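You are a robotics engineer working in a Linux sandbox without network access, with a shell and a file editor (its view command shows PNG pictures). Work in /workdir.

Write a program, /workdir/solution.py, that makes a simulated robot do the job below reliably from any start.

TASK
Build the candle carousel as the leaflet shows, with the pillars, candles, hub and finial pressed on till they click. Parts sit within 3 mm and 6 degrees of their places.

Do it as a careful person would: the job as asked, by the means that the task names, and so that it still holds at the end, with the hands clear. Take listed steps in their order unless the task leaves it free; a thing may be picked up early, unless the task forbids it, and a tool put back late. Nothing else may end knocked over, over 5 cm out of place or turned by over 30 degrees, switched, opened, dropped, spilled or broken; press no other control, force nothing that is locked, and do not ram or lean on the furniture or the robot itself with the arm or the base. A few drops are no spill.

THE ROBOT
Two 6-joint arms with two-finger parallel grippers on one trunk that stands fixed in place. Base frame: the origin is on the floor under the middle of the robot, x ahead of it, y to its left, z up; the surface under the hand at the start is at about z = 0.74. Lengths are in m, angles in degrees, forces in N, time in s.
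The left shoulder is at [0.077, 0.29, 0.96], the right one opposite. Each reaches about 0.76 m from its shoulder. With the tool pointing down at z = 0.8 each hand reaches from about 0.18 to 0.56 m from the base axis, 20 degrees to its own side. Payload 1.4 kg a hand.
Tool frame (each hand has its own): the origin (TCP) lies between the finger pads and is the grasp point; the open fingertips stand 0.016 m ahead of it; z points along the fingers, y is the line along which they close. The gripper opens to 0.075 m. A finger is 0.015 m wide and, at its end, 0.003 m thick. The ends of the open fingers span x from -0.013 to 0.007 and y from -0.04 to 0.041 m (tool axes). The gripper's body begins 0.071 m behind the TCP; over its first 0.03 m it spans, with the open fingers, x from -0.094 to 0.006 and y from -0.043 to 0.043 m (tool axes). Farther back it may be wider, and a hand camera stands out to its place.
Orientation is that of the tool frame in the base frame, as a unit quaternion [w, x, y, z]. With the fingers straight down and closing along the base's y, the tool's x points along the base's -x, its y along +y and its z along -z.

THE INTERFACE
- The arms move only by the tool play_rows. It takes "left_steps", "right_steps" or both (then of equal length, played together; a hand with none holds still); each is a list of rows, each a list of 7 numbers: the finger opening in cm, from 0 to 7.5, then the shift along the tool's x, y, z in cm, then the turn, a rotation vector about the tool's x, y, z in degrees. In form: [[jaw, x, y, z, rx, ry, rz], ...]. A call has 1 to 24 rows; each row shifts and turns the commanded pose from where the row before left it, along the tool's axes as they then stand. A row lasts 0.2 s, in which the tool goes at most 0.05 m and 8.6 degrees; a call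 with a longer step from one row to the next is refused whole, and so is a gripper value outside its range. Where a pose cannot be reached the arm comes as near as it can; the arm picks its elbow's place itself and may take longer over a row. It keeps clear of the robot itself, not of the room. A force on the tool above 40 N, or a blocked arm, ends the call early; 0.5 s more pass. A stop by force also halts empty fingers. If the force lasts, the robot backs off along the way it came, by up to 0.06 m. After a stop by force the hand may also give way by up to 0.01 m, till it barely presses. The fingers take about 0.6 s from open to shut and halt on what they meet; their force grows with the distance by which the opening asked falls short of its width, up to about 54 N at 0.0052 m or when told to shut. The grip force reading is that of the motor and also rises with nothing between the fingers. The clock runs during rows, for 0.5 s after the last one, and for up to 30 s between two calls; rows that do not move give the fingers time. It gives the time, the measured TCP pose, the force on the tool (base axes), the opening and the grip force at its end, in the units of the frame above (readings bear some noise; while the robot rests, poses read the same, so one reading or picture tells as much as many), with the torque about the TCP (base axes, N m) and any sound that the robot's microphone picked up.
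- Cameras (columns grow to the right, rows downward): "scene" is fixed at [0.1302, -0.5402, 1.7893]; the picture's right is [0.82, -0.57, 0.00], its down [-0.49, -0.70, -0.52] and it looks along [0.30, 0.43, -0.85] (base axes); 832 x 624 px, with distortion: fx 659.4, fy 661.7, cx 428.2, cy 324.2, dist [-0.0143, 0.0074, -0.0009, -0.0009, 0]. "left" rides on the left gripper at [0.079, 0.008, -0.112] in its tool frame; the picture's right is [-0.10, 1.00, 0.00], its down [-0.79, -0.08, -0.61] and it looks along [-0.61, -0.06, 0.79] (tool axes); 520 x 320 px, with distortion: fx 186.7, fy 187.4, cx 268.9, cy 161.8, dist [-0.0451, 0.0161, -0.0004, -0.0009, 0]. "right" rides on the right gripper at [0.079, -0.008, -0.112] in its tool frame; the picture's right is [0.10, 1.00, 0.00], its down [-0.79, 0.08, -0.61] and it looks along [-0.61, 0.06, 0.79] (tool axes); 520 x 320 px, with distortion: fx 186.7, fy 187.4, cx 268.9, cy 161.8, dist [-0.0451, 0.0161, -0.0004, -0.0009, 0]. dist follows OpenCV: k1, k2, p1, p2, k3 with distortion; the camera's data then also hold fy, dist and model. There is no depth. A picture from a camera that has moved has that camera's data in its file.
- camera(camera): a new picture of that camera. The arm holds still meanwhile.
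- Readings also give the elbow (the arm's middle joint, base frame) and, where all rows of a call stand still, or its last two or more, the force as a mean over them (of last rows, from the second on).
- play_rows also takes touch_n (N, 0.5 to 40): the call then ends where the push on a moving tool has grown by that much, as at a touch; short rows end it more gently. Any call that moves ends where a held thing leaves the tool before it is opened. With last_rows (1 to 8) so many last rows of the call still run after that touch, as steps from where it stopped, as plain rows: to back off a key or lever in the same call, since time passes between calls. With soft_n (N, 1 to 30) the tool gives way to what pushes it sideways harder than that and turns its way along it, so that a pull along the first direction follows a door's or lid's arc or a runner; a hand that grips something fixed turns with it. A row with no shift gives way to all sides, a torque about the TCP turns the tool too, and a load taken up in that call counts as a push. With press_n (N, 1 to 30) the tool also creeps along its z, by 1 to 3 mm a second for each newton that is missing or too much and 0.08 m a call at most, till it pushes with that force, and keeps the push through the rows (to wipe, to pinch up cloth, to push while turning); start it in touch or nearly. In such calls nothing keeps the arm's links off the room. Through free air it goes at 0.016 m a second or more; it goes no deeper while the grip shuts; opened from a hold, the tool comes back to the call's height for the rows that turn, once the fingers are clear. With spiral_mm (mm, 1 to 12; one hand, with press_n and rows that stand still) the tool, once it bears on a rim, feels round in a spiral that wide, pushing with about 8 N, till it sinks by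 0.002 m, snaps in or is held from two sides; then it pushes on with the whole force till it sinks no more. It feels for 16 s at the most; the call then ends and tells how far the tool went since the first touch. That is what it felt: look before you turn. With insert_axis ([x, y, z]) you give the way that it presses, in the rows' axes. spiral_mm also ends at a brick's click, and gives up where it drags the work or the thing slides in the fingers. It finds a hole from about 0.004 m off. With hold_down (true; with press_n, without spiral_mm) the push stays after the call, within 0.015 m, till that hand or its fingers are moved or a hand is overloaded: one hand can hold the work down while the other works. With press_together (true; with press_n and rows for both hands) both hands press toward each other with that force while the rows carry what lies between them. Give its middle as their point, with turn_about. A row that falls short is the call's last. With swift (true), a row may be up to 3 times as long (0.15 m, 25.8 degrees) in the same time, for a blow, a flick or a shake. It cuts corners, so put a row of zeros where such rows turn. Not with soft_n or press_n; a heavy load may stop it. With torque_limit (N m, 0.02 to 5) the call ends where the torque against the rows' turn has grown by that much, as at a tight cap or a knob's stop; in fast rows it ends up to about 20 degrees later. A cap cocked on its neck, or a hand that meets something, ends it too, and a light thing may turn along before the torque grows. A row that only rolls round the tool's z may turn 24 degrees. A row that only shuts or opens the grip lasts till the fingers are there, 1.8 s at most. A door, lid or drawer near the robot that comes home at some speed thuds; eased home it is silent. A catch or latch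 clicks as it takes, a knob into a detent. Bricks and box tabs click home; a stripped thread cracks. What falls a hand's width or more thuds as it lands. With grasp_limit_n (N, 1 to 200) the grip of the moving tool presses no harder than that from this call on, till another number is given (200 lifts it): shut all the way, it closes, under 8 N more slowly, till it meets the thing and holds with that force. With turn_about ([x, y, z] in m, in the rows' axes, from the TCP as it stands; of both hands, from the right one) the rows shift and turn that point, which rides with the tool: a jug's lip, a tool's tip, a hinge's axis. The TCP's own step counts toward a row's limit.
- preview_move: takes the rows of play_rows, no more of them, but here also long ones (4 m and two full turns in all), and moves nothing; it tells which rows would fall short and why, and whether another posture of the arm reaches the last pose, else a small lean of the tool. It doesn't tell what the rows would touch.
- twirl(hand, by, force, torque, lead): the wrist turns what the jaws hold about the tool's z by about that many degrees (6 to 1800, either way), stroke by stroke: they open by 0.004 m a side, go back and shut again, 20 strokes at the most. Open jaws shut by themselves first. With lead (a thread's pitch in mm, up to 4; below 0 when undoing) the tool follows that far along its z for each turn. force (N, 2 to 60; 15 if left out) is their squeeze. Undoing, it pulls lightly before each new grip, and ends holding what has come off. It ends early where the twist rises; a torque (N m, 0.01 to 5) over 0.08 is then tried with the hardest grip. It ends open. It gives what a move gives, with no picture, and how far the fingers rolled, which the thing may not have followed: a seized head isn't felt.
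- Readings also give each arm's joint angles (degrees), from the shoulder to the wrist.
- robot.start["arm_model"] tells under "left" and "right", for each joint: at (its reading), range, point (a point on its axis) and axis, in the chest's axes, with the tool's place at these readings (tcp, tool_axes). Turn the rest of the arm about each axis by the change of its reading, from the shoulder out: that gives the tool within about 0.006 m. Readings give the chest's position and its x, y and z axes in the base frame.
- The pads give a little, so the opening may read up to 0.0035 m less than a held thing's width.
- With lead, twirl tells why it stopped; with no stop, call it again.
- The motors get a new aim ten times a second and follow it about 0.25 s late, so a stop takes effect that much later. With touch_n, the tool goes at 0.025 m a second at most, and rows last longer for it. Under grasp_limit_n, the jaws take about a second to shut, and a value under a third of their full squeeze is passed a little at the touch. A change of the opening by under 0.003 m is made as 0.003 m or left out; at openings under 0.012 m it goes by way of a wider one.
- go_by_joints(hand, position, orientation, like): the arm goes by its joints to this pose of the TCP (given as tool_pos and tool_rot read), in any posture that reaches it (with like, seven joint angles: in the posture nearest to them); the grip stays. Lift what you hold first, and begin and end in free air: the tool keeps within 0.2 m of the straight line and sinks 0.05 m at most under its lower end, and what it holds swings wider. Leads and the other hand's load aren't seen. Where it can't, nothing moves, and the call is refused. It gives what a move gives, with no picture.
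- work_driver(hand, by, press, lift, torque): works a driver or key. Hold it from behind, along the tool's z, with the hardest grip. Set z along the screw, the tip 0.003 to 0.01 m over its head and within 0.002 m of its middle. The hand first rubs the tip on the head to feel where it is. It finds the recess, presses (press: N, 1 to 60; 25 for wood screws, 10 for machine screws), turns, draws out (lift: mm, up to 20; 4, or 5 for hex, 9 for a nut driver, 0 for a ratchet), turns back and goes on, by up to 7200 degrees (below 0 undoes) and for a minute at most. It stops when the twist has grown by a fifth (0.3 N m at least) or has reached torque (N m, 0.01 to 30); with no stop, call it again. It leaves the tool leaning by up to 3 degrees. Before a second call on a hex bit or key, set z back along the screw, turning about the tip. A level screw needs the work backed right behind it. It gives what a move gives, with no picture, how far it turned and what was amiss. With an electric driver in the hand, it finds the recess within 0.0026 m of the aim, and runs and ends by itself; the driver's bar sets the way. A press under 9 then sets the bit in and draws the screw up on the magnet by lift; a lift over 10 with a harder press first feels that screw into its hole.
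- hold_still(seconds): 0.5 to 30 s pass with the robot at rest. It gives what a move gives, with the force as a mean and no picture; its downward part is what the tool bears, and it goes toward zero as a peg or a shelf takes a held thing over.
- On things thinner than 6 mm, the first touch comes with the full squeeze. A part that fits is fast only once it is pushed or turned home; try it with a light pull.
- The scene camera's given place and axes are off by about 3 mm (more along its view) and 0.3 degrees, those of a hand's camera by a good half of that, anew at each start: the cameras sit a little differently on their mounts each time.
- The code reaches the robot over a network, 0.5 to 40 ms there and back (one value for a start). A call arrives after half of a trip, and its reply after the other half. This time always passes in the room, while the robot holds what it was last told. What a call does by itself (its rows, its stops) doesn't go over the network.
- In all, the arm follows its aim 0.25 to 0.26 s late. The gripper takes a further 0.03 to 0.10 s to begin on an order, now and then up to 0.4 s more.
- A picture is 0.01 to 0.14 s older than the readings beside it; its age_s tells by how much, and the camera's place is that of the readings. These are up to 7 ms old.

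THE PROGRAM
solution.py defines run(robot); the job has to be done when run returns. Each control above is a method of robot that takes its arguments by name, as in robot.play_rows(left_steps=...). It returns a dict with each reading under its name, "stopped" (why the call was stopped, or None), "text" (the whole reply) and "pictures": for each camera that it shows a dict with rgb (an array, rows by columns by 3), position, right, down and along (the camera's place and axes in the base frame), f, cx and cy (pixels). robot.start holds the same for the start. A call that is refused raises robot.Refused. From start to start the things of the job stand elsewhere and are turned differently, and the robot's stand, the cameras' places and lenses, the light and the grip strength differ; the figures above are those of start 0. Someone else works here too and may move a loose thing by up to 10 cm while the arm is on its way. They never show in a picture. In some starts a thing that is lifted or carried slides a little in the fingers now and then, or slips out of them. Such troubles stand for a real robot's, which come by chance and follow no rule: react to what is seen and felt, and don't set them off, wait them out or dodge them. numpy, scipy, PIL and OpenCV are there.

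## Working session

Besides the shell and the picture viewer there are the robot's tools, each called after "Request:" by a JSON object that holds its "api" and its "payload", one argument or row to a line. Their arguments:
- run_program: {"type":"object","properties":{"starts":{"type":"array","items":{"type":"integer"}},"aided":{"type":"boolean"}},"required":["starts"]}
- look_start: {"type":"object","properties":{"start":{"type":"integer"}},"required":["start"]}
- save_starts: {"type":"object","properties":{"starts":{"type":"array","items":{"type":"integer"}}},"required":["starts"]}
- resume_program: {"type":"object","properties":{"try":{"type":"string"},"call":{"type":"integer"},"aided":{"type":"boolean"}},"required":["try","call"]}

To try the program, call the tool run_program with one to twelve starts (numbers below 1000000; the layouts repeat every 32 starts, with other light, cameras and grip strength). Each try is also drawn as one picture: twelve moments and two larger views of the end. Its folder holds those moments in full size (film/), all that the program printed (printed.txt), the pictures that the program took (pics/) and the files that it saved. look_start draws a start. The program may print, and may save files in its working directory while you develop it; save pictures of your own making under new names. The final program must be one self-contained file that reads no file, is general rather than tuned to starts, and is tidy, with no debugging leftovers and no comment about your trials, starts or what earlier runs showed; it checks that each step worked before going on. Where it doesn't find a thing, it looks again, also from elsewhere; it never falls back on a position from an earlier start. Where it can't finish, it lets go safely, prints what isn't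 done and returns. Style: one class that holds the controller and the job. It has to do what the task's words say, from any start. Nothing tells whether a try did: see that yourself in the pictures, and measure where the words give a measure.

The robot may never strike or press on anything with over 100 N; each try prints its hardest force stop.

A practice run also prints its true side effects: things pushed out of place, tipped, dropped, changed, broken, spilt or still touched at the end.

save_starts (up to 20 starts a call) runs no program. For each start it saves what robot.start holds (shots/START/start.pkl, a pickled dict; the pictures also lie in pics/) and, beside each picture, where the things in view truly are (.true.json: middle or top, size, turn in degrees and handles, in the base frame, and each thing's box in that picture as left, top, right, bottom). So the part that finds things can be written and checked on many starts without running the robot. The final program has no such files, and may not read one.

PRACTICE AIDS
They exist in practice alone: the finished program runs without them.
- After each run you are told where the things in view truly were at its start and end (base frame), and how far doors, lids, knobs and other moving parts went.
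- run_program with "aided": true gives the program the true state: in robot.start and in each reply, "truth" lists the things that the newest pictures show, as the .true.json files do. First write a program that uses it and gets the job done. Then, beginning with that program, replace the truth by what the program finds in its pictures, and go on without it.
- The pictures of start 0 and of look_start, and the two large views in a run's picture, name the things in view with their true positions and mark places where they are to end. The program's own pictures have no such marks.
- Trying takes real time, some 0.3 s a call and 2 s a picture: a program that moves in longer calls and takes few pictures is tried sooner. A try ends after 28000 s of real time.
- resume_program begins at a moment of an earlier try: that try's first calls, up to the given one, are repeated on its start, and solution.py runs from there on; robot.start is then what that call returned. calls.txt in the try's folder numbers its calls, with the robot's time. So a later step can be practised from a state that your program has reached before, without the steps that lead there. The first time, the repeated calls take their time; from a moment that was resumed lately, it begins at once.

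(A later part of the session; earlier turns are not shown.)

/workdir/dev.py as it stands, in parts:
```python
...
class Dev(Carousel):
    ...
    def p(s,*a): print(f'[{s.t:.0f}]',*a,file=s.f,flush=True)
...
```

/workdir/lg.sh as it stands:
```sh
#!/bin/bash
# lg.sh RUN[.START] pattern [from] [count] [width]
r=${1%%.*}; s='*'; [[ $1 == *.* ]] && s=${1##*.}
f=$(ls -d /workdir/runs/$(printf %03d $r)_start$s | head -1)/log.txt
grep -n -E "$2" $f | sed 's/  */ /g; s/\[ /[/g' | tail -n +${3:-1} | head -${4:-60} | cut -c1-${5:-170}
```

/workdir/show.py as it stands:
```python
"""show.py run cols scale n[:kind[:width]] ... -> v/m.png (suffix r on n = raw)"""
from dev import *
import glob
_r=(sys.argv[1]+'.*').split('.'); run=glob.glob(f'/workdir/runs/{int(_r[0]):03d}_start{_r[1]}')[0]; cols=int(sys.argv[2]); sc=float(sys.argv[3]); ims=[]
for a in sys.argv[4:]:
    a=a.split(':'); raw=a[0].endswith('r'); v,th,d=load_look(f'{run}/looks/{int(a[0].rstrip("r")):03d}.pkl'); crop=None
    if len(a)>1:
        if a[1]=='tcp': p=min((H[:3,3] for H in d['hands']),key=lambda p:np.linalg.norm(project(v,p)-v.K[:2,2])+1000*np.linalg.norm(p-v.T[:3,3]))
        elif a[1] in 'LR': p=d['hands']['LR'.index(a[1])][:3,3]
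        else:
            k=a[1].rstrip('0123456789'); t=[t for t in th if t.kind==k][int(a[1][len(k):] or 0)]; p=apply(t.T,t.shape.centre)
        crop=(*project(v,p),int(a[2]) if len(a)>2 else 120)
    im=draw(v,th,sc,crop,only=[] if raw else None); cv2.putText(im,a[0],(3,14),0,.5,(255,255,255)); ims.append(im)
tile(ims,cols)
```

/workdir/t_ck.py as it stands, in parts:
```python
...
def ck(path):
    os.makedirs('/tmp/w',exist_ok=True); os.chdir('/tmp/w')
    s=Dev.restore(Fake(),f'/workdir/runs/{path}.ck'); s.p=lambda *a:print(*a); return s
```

```bash
cd /workdir; sed -n 394,421p runs/049_start20/log.txt | sed 's/  */ /g' | cut -c1-200; python3 show.py 49.20 4 3 113r:hub:110 114r:hub:110 116r:hub:110 117r:hub:110 118r:hub:110 119:hub:110 133:hub:110 135:hub:110
```

```text
[626] MOVE hub left cost 0.7 from [327.5 261.1 739.6] to turntable [520.1 171.4 931. ] grip [ 0. 0. 20.] [ 0.5 0. -0.9] [0. 1. 0.]
[633] LOOK 114 left moved [ 0.5 1. -0.5 -0. 0.1 -0. ] 1.42s pill 0.53/17
[633] confirm hub 0.80/193 True [-0. 0.1 -0.1] [ 0.2 -0.2 -0. ]
[635] LOOK 115 left moved [-0.5 -0.3 -0.3 0.1 0.1 -0.2] 1.17s 
[635] near 0.77/216
[639] shut 54.6 56.0 [-0. 0.5 -0.3]
[640] LOOK 116 left moved [ 0.2 0.9 -0.6 -0. 0.2 0.1] 2.20s hub 0.75/189
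[640] load 0.75/189
[645] LOOK 117 left moved [-0.3 -0.6 1.1 -0.1 -0.1 -0.2] 0.96s turn 0.50/77 tree 0.51/42 hub 0.19/151
[645] load 0.19/151
[645] SLID? 29 0.19/28 0.52/108
[645] LOOK 118 scene moved [ 0.1 -0. 0. 0. 0. 0. ] 1.67s yoke 0.54/72
[647] LOOK 119 left moved [-0.1 -0.6 -0. -0.2 -0.1 -0.1] 0.59s turn 0.44/76 hub 0.21/156
[647] load 0.21/156
[647] SLID? 33 0.23/36 0.32/70
[659] down 16 -0.3,0.5,2.9/0.0 -0.8,-0.0,0.8/0.0 -1.4,0.7,-2.6/0.0 -0.6,-0.6,-4.4/0.0 -0.1,-1.0,-4.5/0.0 -0.4,-1.0,-4.9/0.6 -0.3,-0.1,-5.3/1.2 -1.3,-0.9,-5.3/1.8 -1.5,-0.6,-6.0/2.4 -1.5,-1.0,-5.9/2.4 
[659] home [-1.2 -1.8 5.9] [-0.1 0.1 -0.3] soft 5.9
[664] push 15 [-1.5 -1.1 0.8] 0
[669] play l 23 {'firm': True} at [512.4 171.2 963.7] w 54.5 heard: pop, pop, pop
[669] push 19 [-2.6 -0.2 1. ] 0
[674] play l 23 {'firm': True} at [507.4 174.1 961.7] w 54.5 heard: snap
[674] push 23 [-7.5 2.6 -1. ] 1
[676] pick hub [ 0. 0. 0. -0. -0. -30.] 0 13 11
[676] high 4.7
[676] pick hub [0. 0. 0. 0. 0. 0.] 0 0 25
[676] LOOK 120 left moved [ 0.2 0.5 0.2 0.1 -0.2 0.1] 1.71s 
[676] RELEASED hub 0.58/172 [-0. 0.1 -0. ] tilt 0.0
```

View /workdir/v/m.png

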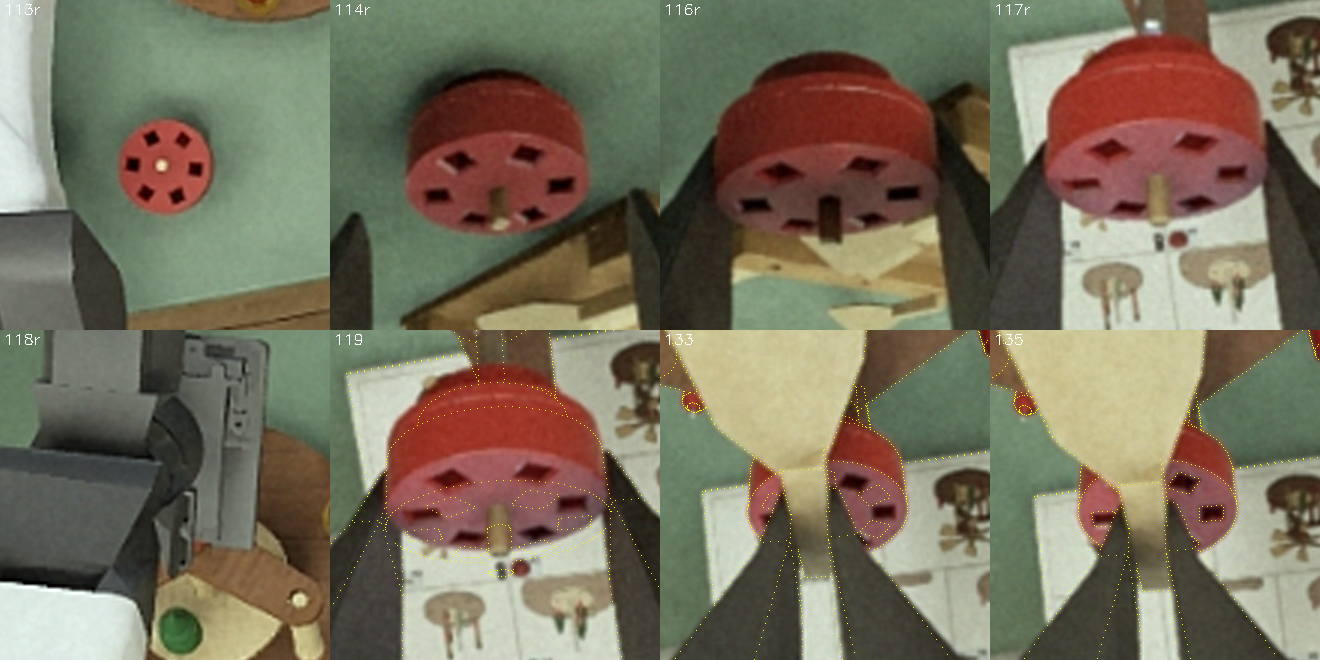

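```bash
cd /workdir; ./lg.sh 49.24 'MOVE|TROUBLE|POKE|RELEASED|SIGHT|SLID|heard|GONE|SEARCH' 1 400 190 | awk -F: '$1>330' | tail -75
```

```text
508:[854] play l 1 {'firm': True} at [587. -18.6 970.1] w 23.1 heard: snap, snap, snap
510:[856] RELEASED vane 0.73/44 [0.1 -0.1 -1.6] tilt 0.7
515:[856] MOVE vane left cost 10.9 from [421.7 316.5 759.6] to table [368.1 439.5 752.3] grip [21. 0. 5.4] [-0.3 0.5 -0.8] askew [0. 0.9 0.5]
527:[885] play l 1 {'firm': True} at [241.8 427.7 761.5] w 23.1 heard: thud, thud
529:[887] RELEASED vane 0.00/84 [0.1 -0.3 -0.2] tilt 0.0
535:[887] MOVE vane left cost 9.3 from [696.3 234.8 751.1] to table [553.2 531.2 752.3] grip [8. 0. 5.4] [0.2 -0. -1. ] [-0. -1. 0.]
539:[908] SIGHT vane 1.27 was 0.98 [696.7 234.2 750.4] False [0.4 -0.5 -0.8]
550:[932] RELEASED vane 0.96/185 [-1.2 2.3 1.3] tilt 0.6
556:[932] MOVE vane left cost 2.8 from [553.6 527.6 752.5] to hub [533.4 12.1 960.6] grip [21. 0. 5.4] [-0.6 0.2 -0.7] askew turns [-0. -1. -0.3]
559:[946] SIGHT vane 1.13 was 0.84 [553.3 528.3 752.2] False [-0.4 0.4 -0. ]
576:[973] RELEASED vane 0.90/170 [0.6 -0. 0.8] tilt 2.5
581:[973] MOVE vane left cost 12.2 from [281. 255.7 746. ] to table [368.1 439.5 752.3] grip [21. 0. 5.4] [-0.2 0.5 -0.8] askew [0. 0.9 0.5]
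594:[1003] play l 1 {'firm': True} at [238.4 428.1 762.3] w 23.1 heard: thud
595:[1005] play l 4 at [245.6 447. 791.5] w 23.1 heard: thud
597:[1005] RELEASED vane 0.01/108 [-0.2 -1.8 -1.2] tilt 0.9
603:[1005] SEARCH vane [216.3 412.9 740. ] left
605:[1018] SEARCH vane [221.2 403.9 740. ] left
607:[1020] SEARCH vane [469.1 -629.9 740. ] right
610:[1028] SEARCH vane [188.8 305.1 740. ] left
612:[1037] SEARCH vane [228.8 527.6 740. ] left
614:[1042] SEARCH vane [650.4 -484.8 740. ] right
617:[1051] SEARCH vane [231.7 468.7 740. ] left
619:[1058] SEARCH vane [212.7 390.7 740. ] left
621:[1060] SEARCH vane [190.2 -138.6 740. ] right
623:[1068] SEARCH vane [592.1 530.3 740. ] left
629:[1078] SEARCH vane [216.3 412.9 740. ] left
631:[1083] SEARCH vane [222.8 405.3 740. ] left
633:[1085] SEARCH vane [181.7 -250.8 740. ] right
635:[1092] SEARCH vane [179. 371.7 740. ] left
637:[1101] SEARCH vane [175.9 418.9 740. ] left
639:[1104] SEARCH vane [322.2 247.6 740. ] left
641:[1109] SEARCH vane [150.2 415.6 740. ] left
643:[1112] SEARCH vane [236.4 373.5 740. ] left
645:[1116] SEARCH vane [373.3 95.7 740. ] right
647:[1128] SEARCH vane [355.2 342. 740. ] left
653:[1140] SEARCH vane [216.3 412.9 740. ] left
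655:[1146] SEARCH vane [214.5 415.4 740. ] left
657:[1149] SEARCH vane [320.3 -361.2 740. ] right
659:[1157] SEARCH vane [236.7 355.2 740. ] left
661:[1164] SEARCH vane [133.2 348.2 740. ] left
663:[1166] SEARCH vane [674.4 -190.4 740. ] right
666:[1175] SEARCH vane [335.9 238.6 740. ] left
668:[1184] SEARCH vane [144.1 392.9 740. ] left
670:[1189] SEARCH vane [203.4 -442.9 740. ] right
672:[1197] SEARCH vane [165.5 -307.2 740. ] right
678:[1200] SEARCH vane [216.3 412.9 740. ] left
680:[1208] SEARCH vane [237.7 403.6 740. ] left
682:[1210] SEARCH vane [349.9 -502. 740. ] right
684:[1217] SEARCH vane [304.8 392.9 740. ] left
686:[1225] SEARCH vane [245.6 467.1 740. ] left
688:[1228] SEARCH vane [538.1 -341.9 740. ] right
690:[1236] SEARCH vane [198.1 191.4 740. ] left
692:[1246] SEARCH vane [296.6 529.6 740. ] left
694:[1251] SEARCH vane [709.1 -585.5 740. ] right
697:[1260] SEARCH vane [485.2 -598.3 740. ] right
703:[1263] SEARCH vane [216.3 412.9 740. ] left
705:[1270] SEARCH vane [206.6 402.2 740. ] left
707:[1273] SEARCH vane [242.7 308.2 740. ] left
709:[1275] SEARCH vane [266.6 470.6 740. ] left
711:[1279] SEARCH vane [277.9 343.2 740. ] left
713:[1282] SEARCH vane [321.9 713.2 740. ] left
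715:[1287] SEARCH vane [91.5 327.4 740. ] left
720:[1293] SEARCH vane [305.4 527.2 740. ] left
722:[1296] SEARCH vane [716.4 76.6 740. ] right
724:[1300] SEARCH vane [398.9 126.1 740. ] left
730:[1305] SEARCH vane [216.3 412.9 740. ] left
732:[1310] SEARCH vane [221.3 384. 740. ] left
734:[1313] SEARCH vane [593.3 201.1 740. ] left
737:[1317] SEARCH vane [130.7 385.2 740. ] left
739:[1323] SEARCH vane [288.5 367.2 740. ] left
741:[1327] SEARCH vane [169.8 93.8 740. ] left
743:[1332] SEARCH vane [269.2 431.2 740. ] left
745:[1336] SEARCH vane [357.7 332.3 740. ] left
747:[1339] SEARCH vane [180.1 -484.5 740. ] right
749:[1348] SEARCH vane [185.1 11.8 740. ] left
```

```bash
cd /workdir; ./lg.sh 49.25 'MOVE|TROUBLE|POKE|RELEASED|SIGHT|SLID|heard|GONE|SEARCH|HELD|kept|stopped' 1 400 190 | awk -F: '$1>330' | tail -75
```

```text
470:[739] play l 23 {'firm': True} at [505.4 87.1 956. ] w 54.8 heard: snap
474:[741] RELEASED hub 0.87/172 [-0. 0. -0.2] tilt 0.0
479:[741] MOVE vane left cost 2.1 from [396.5 371.7 764.8] to hub [516.7 70.7 960. ] grip [21. 0. 5.4] [0.8 0. -0.6] [0. 1. 0.]
483:[746] SIGHT vane 0.76 was 0.92 [396.6 371.8 763.9] True [0.2 -0.1 -0.6]
505:[798] RELEASED vane 0.79/32 [0.4 -0.1 0.6] tilt 1.8
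511:[798] MOVE vane left cost 2.2 from [393.7 296.5 765. ] to hub [529.4 84.8 960.3] grip [21. 0. 5.4] [0.6 0. -0.8] [0. 1. 0.]
514:[805] SIGHT vane 0.96 was 0.92 [394.3 296.7 764. ] True [0.6 0.2 -0.8]
516:[805] HELD UP stopped in row 5 (left hand): the force on the tool passed its limit at 40 N (the readings are from after the stop); the commanded pose is now the measured one stops so far
517:[805] TROUBLE the left arm was stopped
522:[805] MOVE vane left cost 3.3 from [535.3 548.1 751.1] to hub [529.4 84.3 960.3] grip [21. 0. 5.4] [0.6 0.2 -0.7] askew turns [0. 1. 0.3]
525:[815] SIGHT vane 0.99 was 0.76 [535.8 545.1 753.5] False [0.4 -3.1 2.4]
542:[842] RELEASED vane 0.75/64 [0.5 0.1 0.1] tilt 2.3
547:[842] POKE vane -45 cost 0.4
555:[856] MOVE vane left cost 2.3 from [393.6 296.4 765. ] to hub [530.3 90.1 960.5] grip [21. 0. 5.4] [0.6 0. -0.8] [0. 1. 0.]
558:[862] SIGHT vane 1.01 was 0.93 [394.4 296.8 763.9] True [0.8 0.3 -0.9]
562:[865] kept [3.4 0. -3.7] [-8.6, 0.1, 8.2]
563:[867] TROUBLE something keeps the jaws from the vane
568:[867] MOVE vane left cost 3.6 from [591. 238.6 751.5] to hub [530.2 89.7 960.5] grip [21. 0. 5.4] [0.6 0. -0.8] [0. 1. 0.]
571:[872] SIGHT vane 1.09 was 0.91 [589.7 237.7 751.9] False [-1.4 -0.7 0.4]
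587:[898] RELEASED vane 0.58/61 [0.5 0. 0. ] tilt 2.1
592:[898] POKE vane -60 cost 0.4
600:[912] GONE? yoke 0.17/43 0.01 [511.5 88.6 888.1]
601:[912] MOVE vane left cost 2.3 from [393.9 296.4 764.9] to hub [529.7 91.6 960.5] grip [21. 0. 5.4] [0.6 0. -0.8] [0. 1. 0.]
604:[919] SIGHT vane 1.01 was 0.92 [394.5 296.6 763.9] True [0.6 0.2 -0.9]
606:[919] HELD UP stopped in row 6 (left hand): the force on the tool passed its limit at 40 N (the readings are from after the stop); the commanded pose is now the measured one stops so far
607:[919] TROUBLE the left arm was stopped
612:[919] MOVE vane left cost 5.4 from [393.8 296.4 764.8] to hub [529.7 91.3 960.6] grip [21. 0. 5.4] [0.6 0. -0.8] [0. 1. 0.]
615:[925] SIGHT vane 0.95 was 0.85 [394.5 296.6 763.9] True [0.7 0.2 -0.9]
619:[929] kept [4. -0.4 -3. ] [-12.9, -0.3, 14.7]
620:[930] TROUBLE something keeps the jaws from the vane
625:[930] MOVE vane left cost 6.1 from [696.2 413.9 751.8] to hub [529.6 91.3 960.6] grip [8. 0. 5.4] [0.6 0. -0.8] [0. 1. 0.]
632:[938] kept [0.9 -4.6 -1.1] [-14.5, -3.9, 2.0]
633:[940] TROUBLE something keeps the jaws from the vane
638:[940] POKE vane -30 cost 0.3
647:[961] SIGHT vane 1.26 was 0.01 [780.7 348. 752. ] False [84.5 -65.7 0.4]
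649:[961] SIGHT vane 1.26 new [781.5 347.2 750.1] False 
650:[961] MOVE vane left cost 8.3 from [393.9 296.3 764.7] to hub [528.8 84.8 960.6] grip [21. 0. 5.4] [0.6 0. -0.8] [0. 1. 0.]
653:[982] SIGHT vane 1.05 was 0.94 [394.7 296.8 763.8] True [0.8 0.3 -0.8]
655:[982] HELD UP stopped in row 5 (left hand): the force on the tool passed its limit at 40 N (the readings are from after the stop); the commanded pose is now the measured one stops so far
656:[982] TROUBLE the left arm was stopped
661:[982] SIGHT vane 1.29 new [781. 348.1 751.9] False 
662:[982] MOVE vane left cost 5.8 from [550.3 212.9 752. ] to hub [528.6 84.6 960.7] grip [8. 0. 5.4] [0.6 0. -0.8] [0. 1. 0.]
665:[991] SIGHT vane 1.22 was 0.94 [543.3 221.5 759.1] False [-7. 8.6 7.2]
666:[991] SIGHT vane 0.75 new [782.2 348.7 751. ] False 
673:[1003] HELD UP stopped in row 5 (left hand): the held thing left the tool; the commanded pose is now the measured one stops so far: 3, the hardest at 40 N | stopped in row 5 (left hand):
674:[1003] TROUBLE the vane slipped out
679:[1003] SIGHT vane 1.00 new [779.2 348.3 754.1] False 
680:[1003] SIGHT vane 0.93 new [558.4 253.9 754. ] False 
682:[1003] SIGHT vane 1.09 new [775.6 351.6 759.1] False 
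683:[1003] MOVE vane left cost 10.2 from [394.2 296.2 764.5] to tray [399.8 446.5 763.3] grip [34. 0. 5.4] [0.3 0. -0.9] [0. 1. 0.]
686:[1023] SIGHT vane 1.08 was 0.90 [394.8 296.4 763.5] True [0.6 0.1 -1. ]
696:[1038] SIGHT vane 1.26 new [778.7 349.1 754.5] False 
703:[1056] RELEASED vane 0.92/71 [0.3 0.2 0.7] tilt 1.7
704:[1056] SIGHT vane 0.98 new [547.1 366. 764.2] True 
710:[1056] SIGHT vane 1.26 was 0.24 [777.7 350.6 756.9] False [230.8 -15.4 -7.3]
712:[1056] SIGHT vane 1.27 new [780.6 348.4 752.9] False 
713:[1056] MOVE vane left cost 12.2 from [780.4 348.5 753.3] to table [369.5 526.5 752.3] grip [7. 0. 5.4] [0.4 -0.3 -0.8] askew turns 0.026 [-0.2 0.9 -0.4]
715:[1075] SIGHT vane 0.89 new [774.8 343.3 761.2] False 
717:[1075] TROUBLE the vane lies otherwise than expected
722:[1075] SIGHT vane 1.25 new [781.3 348.3 751.8] False 
724:[1075] SIGHT vane 1.24 new [777.9 350.8 757.5] False 
725:[1075] MOVE vane left cost 2.1 from [400. 446.5 763.4] to hub [528.6 84.5 960.6] grip [21. 0. 5.4] [0.6 0. -0.8] [0. 1. 0.]
728:[1092] SIGHT vane 0.96 was 0.94 [400.2 446.4 763. ] True [0.2 -0.1 -0.6]
729:[1092] SIGHT vane 0.92 new [804.3 347.9 748. ] False 
733:[1094] kept [5.7 -0.1 -4.1] [-11.3, -4.0, 10.0]
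734:[1096] TROUBLE something keeps the jaws from the vane
739:[1096] SIGHT vane 1.27 new [778.7 348.7 754.2] False 
741:[1096] SIGHT vane 1.28 new [778.2 349.3 755.7] False 
742:[1096] POKE vane -45 cost 0.3
750:[1120] SIGHT vane 1.29 new [778.3 348.6 754.8] False 
751:[1120] MOVE vane left cost 5.2 from [400. 446.6 763.7] to hub [523.3 75.8 960.6] grip [21. 0. 5.4] [0.6 0. -0.8] [0. 1. 0.]
754:[1128] SIGHT vane 0.96 was 0.86 [400.3 446.6 763. ] True [0.3 -0.1 -0.7]
755:[1128] SIGHT vane 0.98 new [790.4 348.1 751.1] False 
759:[1131] kept [4.4 -1.5 -4.1] [-9.5, -2.7, 7.6]
760:[1132] TROUBLE something keeps the jaws from the vane
```

```bash
cd /workdir; grep -n "LOOK" runs/049_start25/log.txt | awk -F: '$1>505 && $1<570' | sed 's/  */ /g' | cut -c1-100 | head -30; cat src/b2_parts.py; cat t_ck.py
```

```text
509:[798] LOOK 139 scene moved [ 0. -0. 0. 0. 0. 0.] 1.79s yoke 0.41/62 vane 0.00/29
512:[805] LOOK 140 left moved [-0.5 -0.3 -0.4 -0. -0.1 -0.2] 1.92s 
521:[805] LOOK 141 scene moved [ 0. -0. 0. 0. 0. 0.] 2.31s cand 0.52/17
523:[815] LOOK 142 left moved [ 0.3 -0.6 -1. -0.3 0. -0.1] 0.62s 
527:[817] LOOK 143 left moved [-0.6 0.6 0.5 -0.2 -0.1 0.1] 0.65s 
531:[825] LOOK 144 left moved [ 0. 0.5 0.2 0. 0. -0. ] 0.43s vane 0.72/46
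533:[829] LOOK 145 left moved [ 0.5 0.2 -0.1 0. -0.1 -0. ] 0.97s vane 0.75/42
535:[829] LOOK 146 scene moved [ 0. -0. 0. 0. 0. 0.] 1.94s yoke 0.54/43 cand 0.42/17 hub 0.11/26
536:[831] LOOK 147 left moved [ 0. -0.3 0.3 0. 0.1 -0.1] 0.91s vane 0.62/45
541:[842] LOOK 148 left moved [ 0. 0.6 0.2 -0. -0.2 0. ] 0.94s 
546:[842] LOOK 149 scene moved [-0. -0. 0. 0. 0. 0.] 1.29s yoke 0.54/39 cand 0.52/17
548:[848] LOOK 150 left moved [-0.2 -0.3 -0.1 0.1 -0.1 -0.1] 1.56s fing 0.14/99 fing 0.19/58
550:[856] LOOK 151 left moved [ 0.1 0.2 -0. -0. -0. -0. ] 1.64s fing 0.14/101 fing 0.23/60
554:[856] LOOK 152 scene moved [ 0. 0. 0. -0. 0. -0.] 0.56s yoke 0.22/46 cand 0.44/17 tree 0.54/28 h
556:[862] LOOK 153 left moved [-0.4 -0.4 -0.3 -0.1 -0.2 -0.1] 1.68s vane 0.54/84
560:[865] LOOK 154 left moved [-0.1 0.5 0.3 -0. -0. 0.1] 2.32s fing 0.55/103
567:[867] LOOK 155 scene moved [-0. -0. 0. 0. -0. 0.] 1.75s cand 0.52/17
569:[872] LOOK 156 left moved [ 0.5 1.1 0.2 -0. 0.2 0.1] 0.82s 
from b_shapes import *
# ---------------------------------------------------------------- the kit, in mm

TABLE_Z = 0.74
THIRDS = np.arange(3) * 120 * DEG
SIXTHS = np.arange(6) * 60 * DEG
PILLAR_SPOTS = [tuple(polar(73.2, a + 90 * DEG)[:2]) for a in THIRDS]
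CUP_SPOTS = [tuple(polar(98.2, a + 30 * DEG)[:2]) for a in THIRDS]
TREE_SPOTS = [tuple(polar(34, a + 90 * DEG)[:2]) for a in THIRDS]
RACK_COLUMNS = (-52, 0, 52)
TRAY_HOLES = [(x, y) for x in (-75, 75) for y in (-75, 0, 75)]
BLADE = [(40.6, 7.4), (61.3, 17.4), (103, 22.3), (108.6, 16.9)]


def kit_shapes():
    base = lathe([(0, 115.1), (15.7, 115.1)], BROWN) + lathe([(15.7, 8.6), (24.4, 8.6)], BRASS) + round_hole(24.4, 3.7)
    yoke = lathe([(9.7, 13.7), (24.1, 13.7)], BROWN) + round_hole(24.1, 4.7)
    turntable = lathe([(0, 3.5, STEEL), (23.8, 3.5), (23.8, 52.1), (32.5, 52.1), (32.5, 6.9), (118.5, 6.9), (122.4, 8.6),
                       (128.6, 3.7, STEEL), (197, 3.7)], PALE)
    for pillar, cup, tree in zip(PILLAR_SPOTS, CUP_SPOTS, TREE_SPOTS):
        base += round_hole(15.7, 4.9, pillar) + round_hole(29.5, 6.7, cup)
        base += lathe([(15.7, 14.4), (18.4, 14.4), (18.4, 9.7), (29.5, 9.7)], BRASS, cup)
        yoke += lathe([(0, 14), (9.7, 14)], BROWN, pillar) + round_hole(9.7, 5.7, pillar)
        turntable += round_hole(32.5, 3.9, tree)
    rails = [box(x - 14, x + 14, -105.5, 105.5, 6, 24.3, TAN) for x in (-75, 75)]
    blade = prism(BLADE + [(x, -y) for x, y in BLADE[::-1]], -0.8, 0.8, PALE, pose((0, 0, 5.5), rot(X * 30 * DEG)))
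    return {
        "base": make_shape(base, spacing=3),
        "rack": make_shape([cone for x, r in ((-55, 4.5), (0, 7.6), (55, 4.5)) for y in RACK_COLUMNS
                            for cone in round_hole(19.3, r, (x, y))], [box(-78, 78, -75, 75, 0, 19.3, TAN)], 3),
        "block": make_shape(round_hole(28.3, 4.5), [box(-40, 40, -40, 40, 0, 28.3, TAN)], 3),
        "tray": make_shape([], [box(-95.5, 95.5, -105.5, 105.5, 0, 6, TAN)] + rails
                           + [square_hole(24.3, 3.6, pose((*at, 0))) for at in TRAY_HOLES], 3),
        "turntable": make_shape(turntable, spacing=2),
        "tree": make_shape(lathe([(0, 3.5, BROWN), (8.6, 3.5), (8.6, 12.9), (19.7, 12.9), (26.5, 8.5), (26.5, 10.8),
                                  (35.5, 10.8), (42.6, 4.6), (42.6, 7.8), (63.5, 0.3)], GREEN)),
        "pillar": make_shape(lathe([(0, 4.4), (8.5, 4.4), (8.5, 8.9), (15, 8.9, RED), (18.8, 8.9), (24, 8.9), (28, 6.5),
                                    (33.5, 8.6), (39, 7), (75, 8.2), (111, 7), (116.5, 8.6), (122, 6.5), (126.3, 8.9),
                                    (131, 8.9, RED), (134.9, 8.9), (140, 8.9), (140, 4.6), (149.5, 4.6)], PALE)),
        "candle": make_shape(lathe([(0, 6.9), (67, 6.9), (71.5, 3.5)], RED)),
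        "yoke": make_shape(yoke, [prism([(17, 0), (14, 73.2), (-14, 73.2), (-17, 0)], 0, 9.7, BROWN, spin(a))
                                  for a in THIRDS], 2),
        "hub": make_shape(lathe([(0, 19.8), (11.8, 19.8), (11.8, 27.8), (29.2, 27.8), (29.2, 2.9, TAN), (40.7, 2.9)], RED),
                          [square_hole(29.2, 4.1, spin(a) @ pose((18.9, 0, 0))) for a in SIXTHS]),
        "vane": make_shape([], [box(-3.3, 3.3, -3.3, 3.3, -12, 0, PALE), box(-4.5, 42.3, -4.9, 4.9, 0, 10.7, PALE),
                                blade]),
        "leaflet": make_shape([], [box(0, 2, -210, 210, 0, 297, PAPER, pose(R=about(Y, 30 * DEG))),
                                   box(0, 188, -210, 210, 0, 1, PAPER)], 6),
        "finial": make_shape(lathe([(0, 7.8), (12, 7.8), (17, 9.3), (23, 9.3), (31, 6.5), (46, 0.4)], BRASS)),
    }


SHAPES = kit_shapes()
"""load a checkpoint offline: from t_ck import *; s=ck('043_start9/c893')"""
from dev import *
class Fake:
    start=None; Refused=Exception
def ck(path):
    os.makedirs('/tmp/w',exist_ok=True); os.chdir('/tmp/w')
    s=Dev.restore(Fake(),f'/workdir/runs/{path}.ck'); s.p=lambda *a:print(*a); return s
```

```bash
cd /workdir; cat src/d2_detect.py; cat src/c_camera.py
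```

```text
from d_fit import *
# ---------------------------------------------------------------- searching pictures by colour

# A material, then means and spreads of log(red / green), log(green / blue) and log(green).
TINTS = [(TABLE, -0.18, 0.20, 4.95, 0.035, 0.04, 0.25), (TABLE, -0.16, 0.28, 4.5, 0.05, 0.07, 0.3),
         (PALE, 0.05, 0.29, 5.29, 0.035, 0.04, 0.2), (PALE, 0.11, 0.42, 4.9, 0.05, 0.09, 0.3),
         (TAN, 0.16, 0.42, 5.03, 0.035, 0.05, 0.2), (TAN, 0.21, 0.54, 4.45, 0.04, 0.07, 0.35),
         (BROWN, 0.27, 0.36, 4.58, 0.05, 0.06, 0.25), (BROWN, 0.33, 0.48, 4.05, 0.06, 0.08, 0.35),
         (RED, 0.55, 0.12, 4.6, 0.2, 0.08, 0.35), (RED, 1.0, 0.22, 3.8, 0.22, 0.08, 0.35),
         (BRASS, 0.3, 1.1, 4.35, 0.14, 0.28, 0.45), (GREEN, -0.44, 0.5, 4.15, 0.1, 0.12, 0.4),
         (DARK, 0, 0.12, 3.9, 0.05, 0.09, 0.6), (PAPER, 0.02, 0.14, 5.2, 0.035, 0.055, 0.25)]
ALL_ROUND = np.arange(24) * 15 * DEG
SYMMETRY = {"vane": ALL_ROUND[:1], "yoke": THIRDS, "base": THIRDS, "turntable": THIRDS, "hub": SIXTHS,
            "tray": ALL_ROUND[::12], "block": ALL_ROUND[::6], "rack": ALL_ROUND[::12], "leaflet": ALL_ROUND[:1]}


def share_table():
    """For each colour, in steps of four, how much it tells for each material."""
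    red, green, blue = np.log(np.mgrid[2:256:4, 2:256:4, 2:256:4].astype(np.float32) + 8)
    features = np.stack([red - green, green - blue, green], -1)
    table = np.zeros((64, 64, 64, len(COLOURS)), np.float32)
    for material, *numbers in TINTS:
        table[..., material] += np.exp(-0.5 * (((features - numbers[:3]) / numbers[3:]) ** 2).sum(-1)) / np.prod(numbers[3:])
    return ((table / (table.sum(-1, keepdims=True) + 1)) ** 0.5).reshape(-1, len(COLOURS))


def resting(kind, roll, pitch):
    R = about(Y, pitch * DEG) @ about(X, roll * DEG)
    return pose(Z * (TABLE_Z - (SHAPES[kind].edge_points @ R[2]).min()), R)


SHARES = share_table()
# Roll and pitch in which things rest: as they are laid out, and as they may also land after a fall.
RESTS = dict.fromkeys(SHAPES, [(0, 0)]) | {
    "turntable": [(0, 25), (0, 0)], "tree": [(0, 0), (0, 97.5), (0, 60)], "pillar": [(0, 90)], "candle": [(0, 90)],
    "finial": [(0, 85)], "vane": [(-30, 8), (0, 0), (-25, -6), (-25, 18)]}
FALLS = {"turntable": [(0, 106)], "candle": [(0, 0)], "finial": [(0, 0)], "hub": [(0, 56), (0, 90), (0, 155)],
         "vane": [(164, 0), (-76, -5), (134, 0)], "yoke": [(160, 0), (180, 20)]}
SOCKETS = {kind: [("rack", pose(np.array([x, y, z]) * MM)) for x in rows for y in RACK_COLUMNS]
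           for kind, rows, z in (("pillar", (-55, 55), 10), ("tree", (-55, 55), 10.7), ("candle", (0,), 6))}
SOCKETS["turntable"] = [("block", pose(Z * 4.5 * MM))]
SOCKETS["vane"] = [("tray", pose(np.array([*at, 24.3]) * MM) @ spin(a)) for at in TRAY_HOLES for a in ALL_ROUND[::6]]


def sunflower(count):
    """Points spread evenly over a disc of radius 1."""
    steps = np.arange(count) + 0.5
    return np.sqrt(steps / count)[:, None] * np.c_[np.cos(2.4 * steps), np.sin(2.4 * steps)]


DIRECTIONS = np.c_[unit(sunflower(90)) * np.sqrt(1 - np.linspace(-0.99, 0.99, 90) ** 2)[:, None], np.linspace(-0.99, 0.99, 90)]


@functools.cache
def surface(kind):
    """Patches of a thing's outside: middles, materials, and the areas they show toward each of DIRECTIONS."""
    shape, hits = SHAPES[kind], []
    solids = [(shape, pose())] + [(SHAPES["candle"], at) for name, at in SOCKETS["candle"] if name == kind]
    for k, toward in enumerate(DIRECTIONS):
        eye = shape.centre + 5 * toward
        rays = unit(shape.radius * sunflower(1200) @ swing(Z, toward)[:, :2].T - 5 * toward)
        depth, owner, material, _ = cast(solids, eye, rays)
        hits.append(np.c_[eye + np.minimum(depth, 9)[:, None] * rays, material, np.full(len(rays), k)][owner >= 0])
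    hits, area = np.vstack(hits), math.pi * shape.radius ** 2 / 1200
    cells = np.c_[hits[:, :3] / math.sqrt(len(hits) * area / len(DIRECTIONS) / 40), hits[:, 3]].round()
    _, first, cell = np.unique(cells @ [1, 1e2, 1e4, 1e6], return_index=True, return_inverse=True)
    areas = np.zeros((len(DIRECTIONS), len(first)), np.float32)
    np.add.at(areas, (hits[:, 4].astype(int), cell), area)
    middles = np.stack([np.bincount(cell, column) for column in hits.T[:3]], 1) / np.bincount(cell)[:, None]
    return np.float32(middles), hits[first, 3].astype(int), areas


def colour_codes(view):
    """Each pixel's row in SHARES."""
    if "codes" not in view.cache:
        view.cache["codes"] = (np.clip(view.image, 0, 255).astype(np.int32) >> 2) @ [4096, 64, 1]
    return view.cache["codes"]


@dataclass
class Canvas:
    """What the known things should look like in a picture, at half its resolution; DARK where it cannot be told."""
    view: View
    rays: np.ndarray
    depth: np.ndarray
    material: np.ndarray


def make_canvas(view, things, table):
    pixels = np.mgrid[0.5:view.image.shape[1]:2, 0.5:view.image.shape[0]:2].T
    eye, rays = view.T[:3, 3], pixel_rays(view, pixels).reshape(*pixels.shape[:2], 3)
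    depth = (TABLE_Z - eye[2]) / np.minimum(rays[..., 2], -1e-3)
    spots = eye[:2] + depth[..., None] * rays[..., :2]
    canvas = Canvas(view, rays, depth, np.where(((spots > table[0]) & (spots < table[1])).all(-1), TABLE, DARK))
    paint(canvas, things)
    return canvas


def paint(canvas, things):
    depth, _, material, _ = cast([(thing.shape, thing.T) for thing in things], canvas.view.T[:3, 3],
                                 canvas.rays.reshape(-1, 3))
    nearer = depth < canvas.depth.ravel()
    canvas.depth.ravel()[nearer] = depth[nearer]
    canvas.material.ravel()[nearer] = np.where(material > GREEN, DARK, material)[nearer]


def gains_at(canvas, u, v, material):
    """How much better these pixels fit a material than they fit what is known, and which of them can tell."""
    codes, known = colour_codes(canvas.view)[v, u], canvas.material[v >> 1, u >> 1]
    telling = known != DARK
    return (SHARES[codes, material] - SHARES[codes, known]) * telling, telling


def colour_fit(canvas, kind, poses):
    """For each pose of a thing, in pixels: what it would gain, its area in sight, and its whole area."""
    points, materials, areas = surface(kind)
    view, local = canvas.view, (inv(canvas.view.T) @ poses).astype(np.float32)
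    x, y, z = spots = np.moveaxis(local[:, :3, :3] @ points.T + local[:, :3, 3:], 1, 0)
    toward = -unit((spots.mean(2).T[:, None] @ local[:, :3, :3])[:, 0])
    blend, depth = np.exp(40 * (toward @ np.float32(DIRECTIONS.T) - 1)), np.sqrt(x * x + y * y + z * z)
    area = blend / blend.sum(1, keepdims=True) @ areas * depth * float(view.K[0, 0]) ** 2 / np.maximum(z, 0.03) ** 3
    pixels = to_pixels(view, np.moveaxis(spots, 0, -1))
    inside = in_picture(view, pixels, 0)
    u, v = ((pixels[..., k] * inside + 0.5).astype(int) for k in (0, 1))
    gains, telling = gains_at(canvas, u, v, materials)
    seen = area * (inside & telling & (depth < canvas.depth[v >> 1, u >> 1] + 25 * MM))
    return (seen * gains).sum(1), seen.sum(1), area.sum(1)


def alike(kind, A, B):
    """Whether two poses of a thing are about the same, but for its symmetry."""
    probes = SHAPES[kind].edge_points[::len(SHAPES[kind].edge_points) // 8].T
    apart = (A @ spin(SYMMETRY.get(kind, ALL_ROUND)) - B)[:, :3] @ np.vstack([probes, np.ones(probes.shape[1])])
    return np.linalg.norm(apart, axis=1).max(1).min() < 6 * MM + 0.1 * SHAPES[kind].radius


def main_material(kind):
    _, materials, areas = surface(kind)
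    return np.bincount(materials, areas.sum(0)).argmax()


def blobs(canvas, kind):
    """Patches of pixels, largest first, that have a thing's colour and are not accounted for."""
    rows, columns = np.ogrid[:canvas.view.image.shape[0], :canvas.view.image.shape[1]]
    gains = cv2.blur(gains_at(canvas, columns, rows, main_material(kind))[0], (3, 3))
    core = cv2.erode(gains, np.ones((2, 2))) > 0.5
    labels = cv2.connectedComponents(cv2.dilate(np.uint8(core), np.ones((3, 3))))[1] * core
    sizes = np.bincount(labels.ravel())[1:]
    for label in np.argsort(-sizes)[:10]:
        v, u = np.nonzero(labels == label + 1)
        area = sizes[label] * (np.median(canvas.depth[v >> 1, u >> 1]) / canvas.view.K[0, 0]) ** 2
        if area > 0.12 * surface(kind)[2].sum(1).mean():
            yield np.c_[u, v]


def guesses(canvas, kind, rests, perching, blob, rng):
    """Poses in which a thing that lies about would account for a patch of pixels."""
    (points, materials, _), eye, count = surface(kind), canvas.view.T[:3, 3], 700
    seeds, points = rng.choice(blob, count), points[materials == main_material(kind)]
    rays = pixel_rays(canvas.view, seeds)
    under = np.minimum(eye[2] + canvas.depth[seeds[:, 1] >> 1, seeds[:, 0] >> 1] * rays[:, 2] - TABLE_Z, 38 * MM)
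    ways = rng.integers(len(rests), size=count)
    yaws = rng.uniform(-1, 1, count) * (0.3 if kind == "leaflet" else math.pi)
    poses = spin(yaws) @ np.array([resting(kind, *angles) for angles in rests])[ways]
    poses[:, 2, 3] += under * perching
    marks = np.einsum("nij,nj->ni", poses[:, :3, :3], rng.choice(points, count)) + poses[:, :3, 3]
    poses[:, :3, 3] += eye + rays * (marks[:, 2:] - eye[2]) / rays[:, 2:] - marks
    order = np.argsort(-colour_fit(canvas, kind, poses)[0])
    niches = np.unique((10 * ways + yaws // (math.pi / 4))[order], return_index=True)[1]
    poses = poses[order[np.union1d(np.sort(niches)[:20], range(6))]]
    size, centre = points.std(0).max() * 2, pose(points.mean(0))
    for scale in (0.3, 0.2, 0.14, 0.09, 0.06, 0.04, 0.025):
        steps = rng.normal(size=(len(poses), 12, 6)) * [size, size, 0, 0, 0, 1.5] * scale * (np.arange(12) > 0)[:, None]
        trials = nudged((poses @ centre)[:, None], steps) @ inv(centre)
        gains = colour_fit(canvas, kind, trials.reshape(-1, 4, 4))[0].reshape(len(poses), -1)
        poses = trials[np.arange(len(poses)), gains.argmax(1)][np.argsort(-gains.max(1))[:max(10, len(poses) - 3)]]
    return list(poses)


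FLAT = ("leaflet", "base", "tray", "rack", "block", "yoke", "hub")
PERCHING = ("vane", "tree", "pillar", "candle", "finial", "hub")
TURNS = {"base": np.arange(8, 120, 8), "tray": [90], "rack": [90], "turntable": np.arange(15, 120, 15), "hub": [20, 40]}


def nearest_turn(T, near, turns):
    """Pose T spun as close to `near` as it gets: by one of some even turns, or by any angle if there are none."""
    turn = yaw_of(inv(T) @ near)
    return T @ spin(turn if turns is None else turn - wrap(turn, 2 * math.pi / len(turns)))
from b2_parts import *
# ---------------------------------------------------------------- frames and cameras


@dataclass(eq=False)
class Frame:
    """A pose in a parent frame: an anchor, nudged by an error that has its rows in the joint estimate.

    A frame with a shape is a thing; `seat` is the place in the carousel that the thing fills.
    """
    anchor: np.ndarray
    parent: "Frame" = None
    kind: str = ""
    shape: Shape = None
    rows: np.ndarray = field(default_factory=lambda: np.zeros(0, int))
    error: np.ndarray = field(default_factory=lambda: np.zeros(0))
    basis: np.ndarray = field(default_factory=lambda: np.zeros((6, 0)))
    seat: object = None
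    play: np.ndarray = None

    @property
    def local(self):
        return nudged(self.anchor, self.basis @ self.error) if len(self.error) else self.anchor

    @property
    def T(self):
        return self.local if self.parent is None else self.parent.T @ self.local


def spread(shift, turn, height=None, yaw=None):
    """Standard deviations from mm and degrees; height and yaw may differ from the rest."""
    return np.array([shift * MM, shift * MM, (shift if height is None else height) * MM,
                     turn * DEG, turn * DEG, (turn if yaw is None else yaw) * DEG])


def lineage(frame):
    """The frame and its ancestors, each with its parent's and its own pose in the base frame."""
    above = lineage(frame.parent) if frame.parent is not None else []
    outer = above[0][2] if above else np.eye(4)
    return [(frame, outer, outer @ frame.local)] + above


@dataclass(eq=False)
class View:
    """One picture with its lens and its camera (axes: right, down, along)."""
    image: np.ndarray
    K: np.ndarray
    dist: np.ndarray
    camera: Frame
    cache: dict = field(default_factory=dict)

    @property
    def T(self):
        return self.camera.T


def camera_pose(picture):
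    u, _, v = np.linalg.svd(np.column_stack([picture[axis] for axis in ("right", "down", "along")]))
    return pose(picture["position"], u @ v)


def balanced(rgb):
    """The picture with exposure and colour cast evened out on the table top."""
    image = np.asarray(rgb, np.float32)
    few = image[::4, ::4].reshape(-1, 3) + 1
    greenness = np.log(few[:, 1] ** 2 / (few[:, 0] * few[:, 2]))
    top = few[(greenness > 0.25) & (greenness < 0.7) & (few[:, 1] > 1.03 * few[:, 0]) & (few[:, 1] > 60)]
    return image * (COLOURS[TABLE, 0] / np.median(top, 0)).astype(np.float32) if len(top) > 100 else image


def make_view(picture, camera):
    K = np.array([[picture["f"], 0, picture["cx"]], [0, picture.get("fy", picture["f"]), picture["cy"]], [0, 0, 1]])
    return View(balanced(picture["rgb"]), K, np.array(picture.get("dist", np.zeros(5)), float), camera)


def to_pixels(view, local):
    """Pixels of points given in the camera's axes; points behind it land outside the picture."""
    depth = np.maximum(local[..., 2], 1e-3)
    x, y = np.clip(local[..., 0] / depth, -2.2, 2.2), np.clip(local[..., 1] / depth, -2.2, 2.2)
    x = np.where(depth > 5e-3, x, 2.2)
    (k1, k2, p1, p2, k3), ((fx, _, cx), (_, fy, cy), _) = view.dist.tolist(), view.K.tolist()
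    r = x * x + y * y
    radial = 1 + r * (k1 + r * (k2 + r * k3))
    u = fx * (x * radial + 2 * p1 * x * y + p2 * (r + 2 * x * x)) + cx
    v = fy * (y * radial + p1 * (r + 2 * y * y) + 2 * p2 * x * y) + cy
    return np.stack([u, v], -1)


def project(view, points):
    return to_pixels(view, apply(inv(view.T), points))


def pixel_rays(view, pixels):
    flat = cv2.undistortPoints(np.asarray(pixels, float).reshape(-1, 1, 2), view.K, view.dist).reshape(-1, 2)
    return unit(np.c_[flat, np.ones(len(flat))]) @ view.T[:3, :3].T


def in_picture(view, pixels, border=3):
    height, width = view.image.shape[:2]
    u, v = pixels[..., 0], pixels[..., 1]
    return (u >= border) & (v >= border) & (u <= width - 1 - border) & (v <= height - 1 - border)


def sample(image, pixels):
    """Bilinear samples of an image at an array of pixels."""
    flat = pixels.reshape(-1, 2).astype(np.float32)
    grid = np.resize(flat, (len(flat) // 256 + 1, 256, 2))
    values = cv2.remap(image, grid, None, cv2.INTER_LINEAR, borderMode=cv2.BORDER_REPLICATE)
    return values.reshape(-1, *image.shape[2:])[:len(flat)].reshape(pixels.shape[:-1] + image.shape[2:])


def gradients(view, blur):
    """Colour gradients along the picture's columns and rows."""
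    if blur not in view.cache:
        smooth = cv2.GaussianBlur(view.image, (0, 0), blur)
        view.cache[blur] = [cv2.Scharr(smooth, -1, *order) / 32 for order in ((1, 0), (0, 1))]
    return view.cache[blur]
```

```bash
cd /workdir; python3 show.py 49.25 2 1.3 140 154 153r 139; cp v/m.png v/a.png; python3 show.py 49.24 2 1.0 1r 2r 3r 4r 5r 6r; cat > t_tab.py <<'E'
from t_ck import *
import glob
for d in sorted(glob.glob('/workdir/runs/04[1-9]_start*')):
    cs=sorted(glob.glob(d+'/c*.ck'),key=lambda p:int(p.split('/c')[-1][:-3]))
    if not cs: continue
    out=[]
    for c in (cs[0],cs[-1]):
        s=ck(c.split('runs/')[1][:-3]); out.append((s.table/MM).round().ravel())
    print(d.split('/')[-1],*out)
E
python3 t_tab.py
```

```text
041_start1 [ 190. -590.  930.  795.] [ 100. -590.  930.  810.]
041_start2 [ 240. -595.  985.  795.] [ 100. -595.  990.  810.]
041_start3 [ 285. -700. 1035.  710.] [ 165. -700. 1035.  710.]
041_start4 [ 295. -695. 1045.  700.] [ 100. -695. 1045.  725.]
041_start5 [ 195. -695.  945.  695.] [ 115. -695.  945.  695.]
041_start6 [ 190. -600.  935.  790.] [ 100. -600.  935.  790.]
042_start1 [ 100. -590.  930.  810.] [ 100. -590.  930.  810.]
043_start11 [ 195. -700.  940.  695.] [ 150. -700.  940.  705.]
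043_start12 [ 240. -645.  990.  750.] [ 100. -645.  990.  750.]
043_start13 [ 185. -640.  935.  765.] [ 100. -640.  935.  765.]
043_start14 [ 235. -695.  980.  695.] [ 230. -695.  980.  705.]
043_start15 [ 200. -745.  945.  650.] [ 100. -745.  945.  660.]
043_start16 [ 295. -685. 1045.  715.] [ 100. -685. 1045.  765.]
043_start7 [ 240. -635.  980.  750.] [ 180. -635.  980.  760.]
043_start9 [ 300. -655. 1050.  740.] [ 100. -655. 1055.  850.]
045_start16 [ 295. -690. 1045.  705.] [ 295. -690. 1045.  705.]
045_start9 [ 300. -655. 1050.  740.] [ 300. -655. 1050.  740.]
047_start0 [ 240. -605.  985.  780.] [ 200. -605.  985.  780.]
047_start10 [ 190. -550.  935.  850.] [ 190. -550.  935.  850.]
047_start16 [ 295. -685. 1045.  705.] [ 295. -685. 1045.  705.]
047_start21 [ 130. -705.  880.  685.] [ 130. -705.  880.  685.]
047_start4 [ 295. -695. 1045.  700.] [ 295. -695. 1045.  700.]
047_start9 [ 300. -655. 1050.  740.] [ 300. -655. 1050.  740.]
049_start10 [ 190. -550.  935.  850.] [ 100. -550.  935.  850.]
049_start17 [ 240. -595.  985.  790.] [ 145. -595.  985.  795.]
049_start18 [ 235. -680.  980.  700.] [ 100. -695.  985.  705.]
049_start19 [ 275. -695. 1020.  690.] [ 100. -695. 1020.  705.]
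049_start20 [ 245. -545.  995.  845.] [ 225. -545.  995.  845.]
049_start22 [ 180. -705.  925.  690.] [ 110. -705.  925.  690.]
049_start23 [ 190. -630.  930.  750.] [ 110. -630.  930.  780.]
049_start24 [ 290. -685. 1035.  705.] [ 100. -690. 1035.  820.]
049_start25 [ 290. -600. 1035.  795.] [ 100. -600. 1035.  795.]
049_start8 [ 190. -585.  940.  810.] [ 100. -585.  940.  810.]Traceback (most recent call last):
  File "/workdir/show.py", line 6, in <module>
    a=a.split(':'); raw=a[0].endswith('r'); v,th,d=load_look(f'{run}/looks/{int(a[0].rstrip("r")):03d}.pkl'); crop=None
                                                   ~~~~~~~~~^^^^^^^^^^^^^^^^^^^^^^^^^^^^^^^^^^^^^^^^^^^^^^^^
  File "/workdir/dev.py", line 113, in load_look
    d=pickle.load(open(path,'rb')); v=View(d['image'].astype(np.float32),d['K'],d['dist'],Frame(d['T'])); th=[];k=0
                  ~~~~^^^^^^^^^^^
FileNotFoundError: [Errno 2] No such file or directory: '/workdir/runs/049_start24/looks/001.pkl'
```

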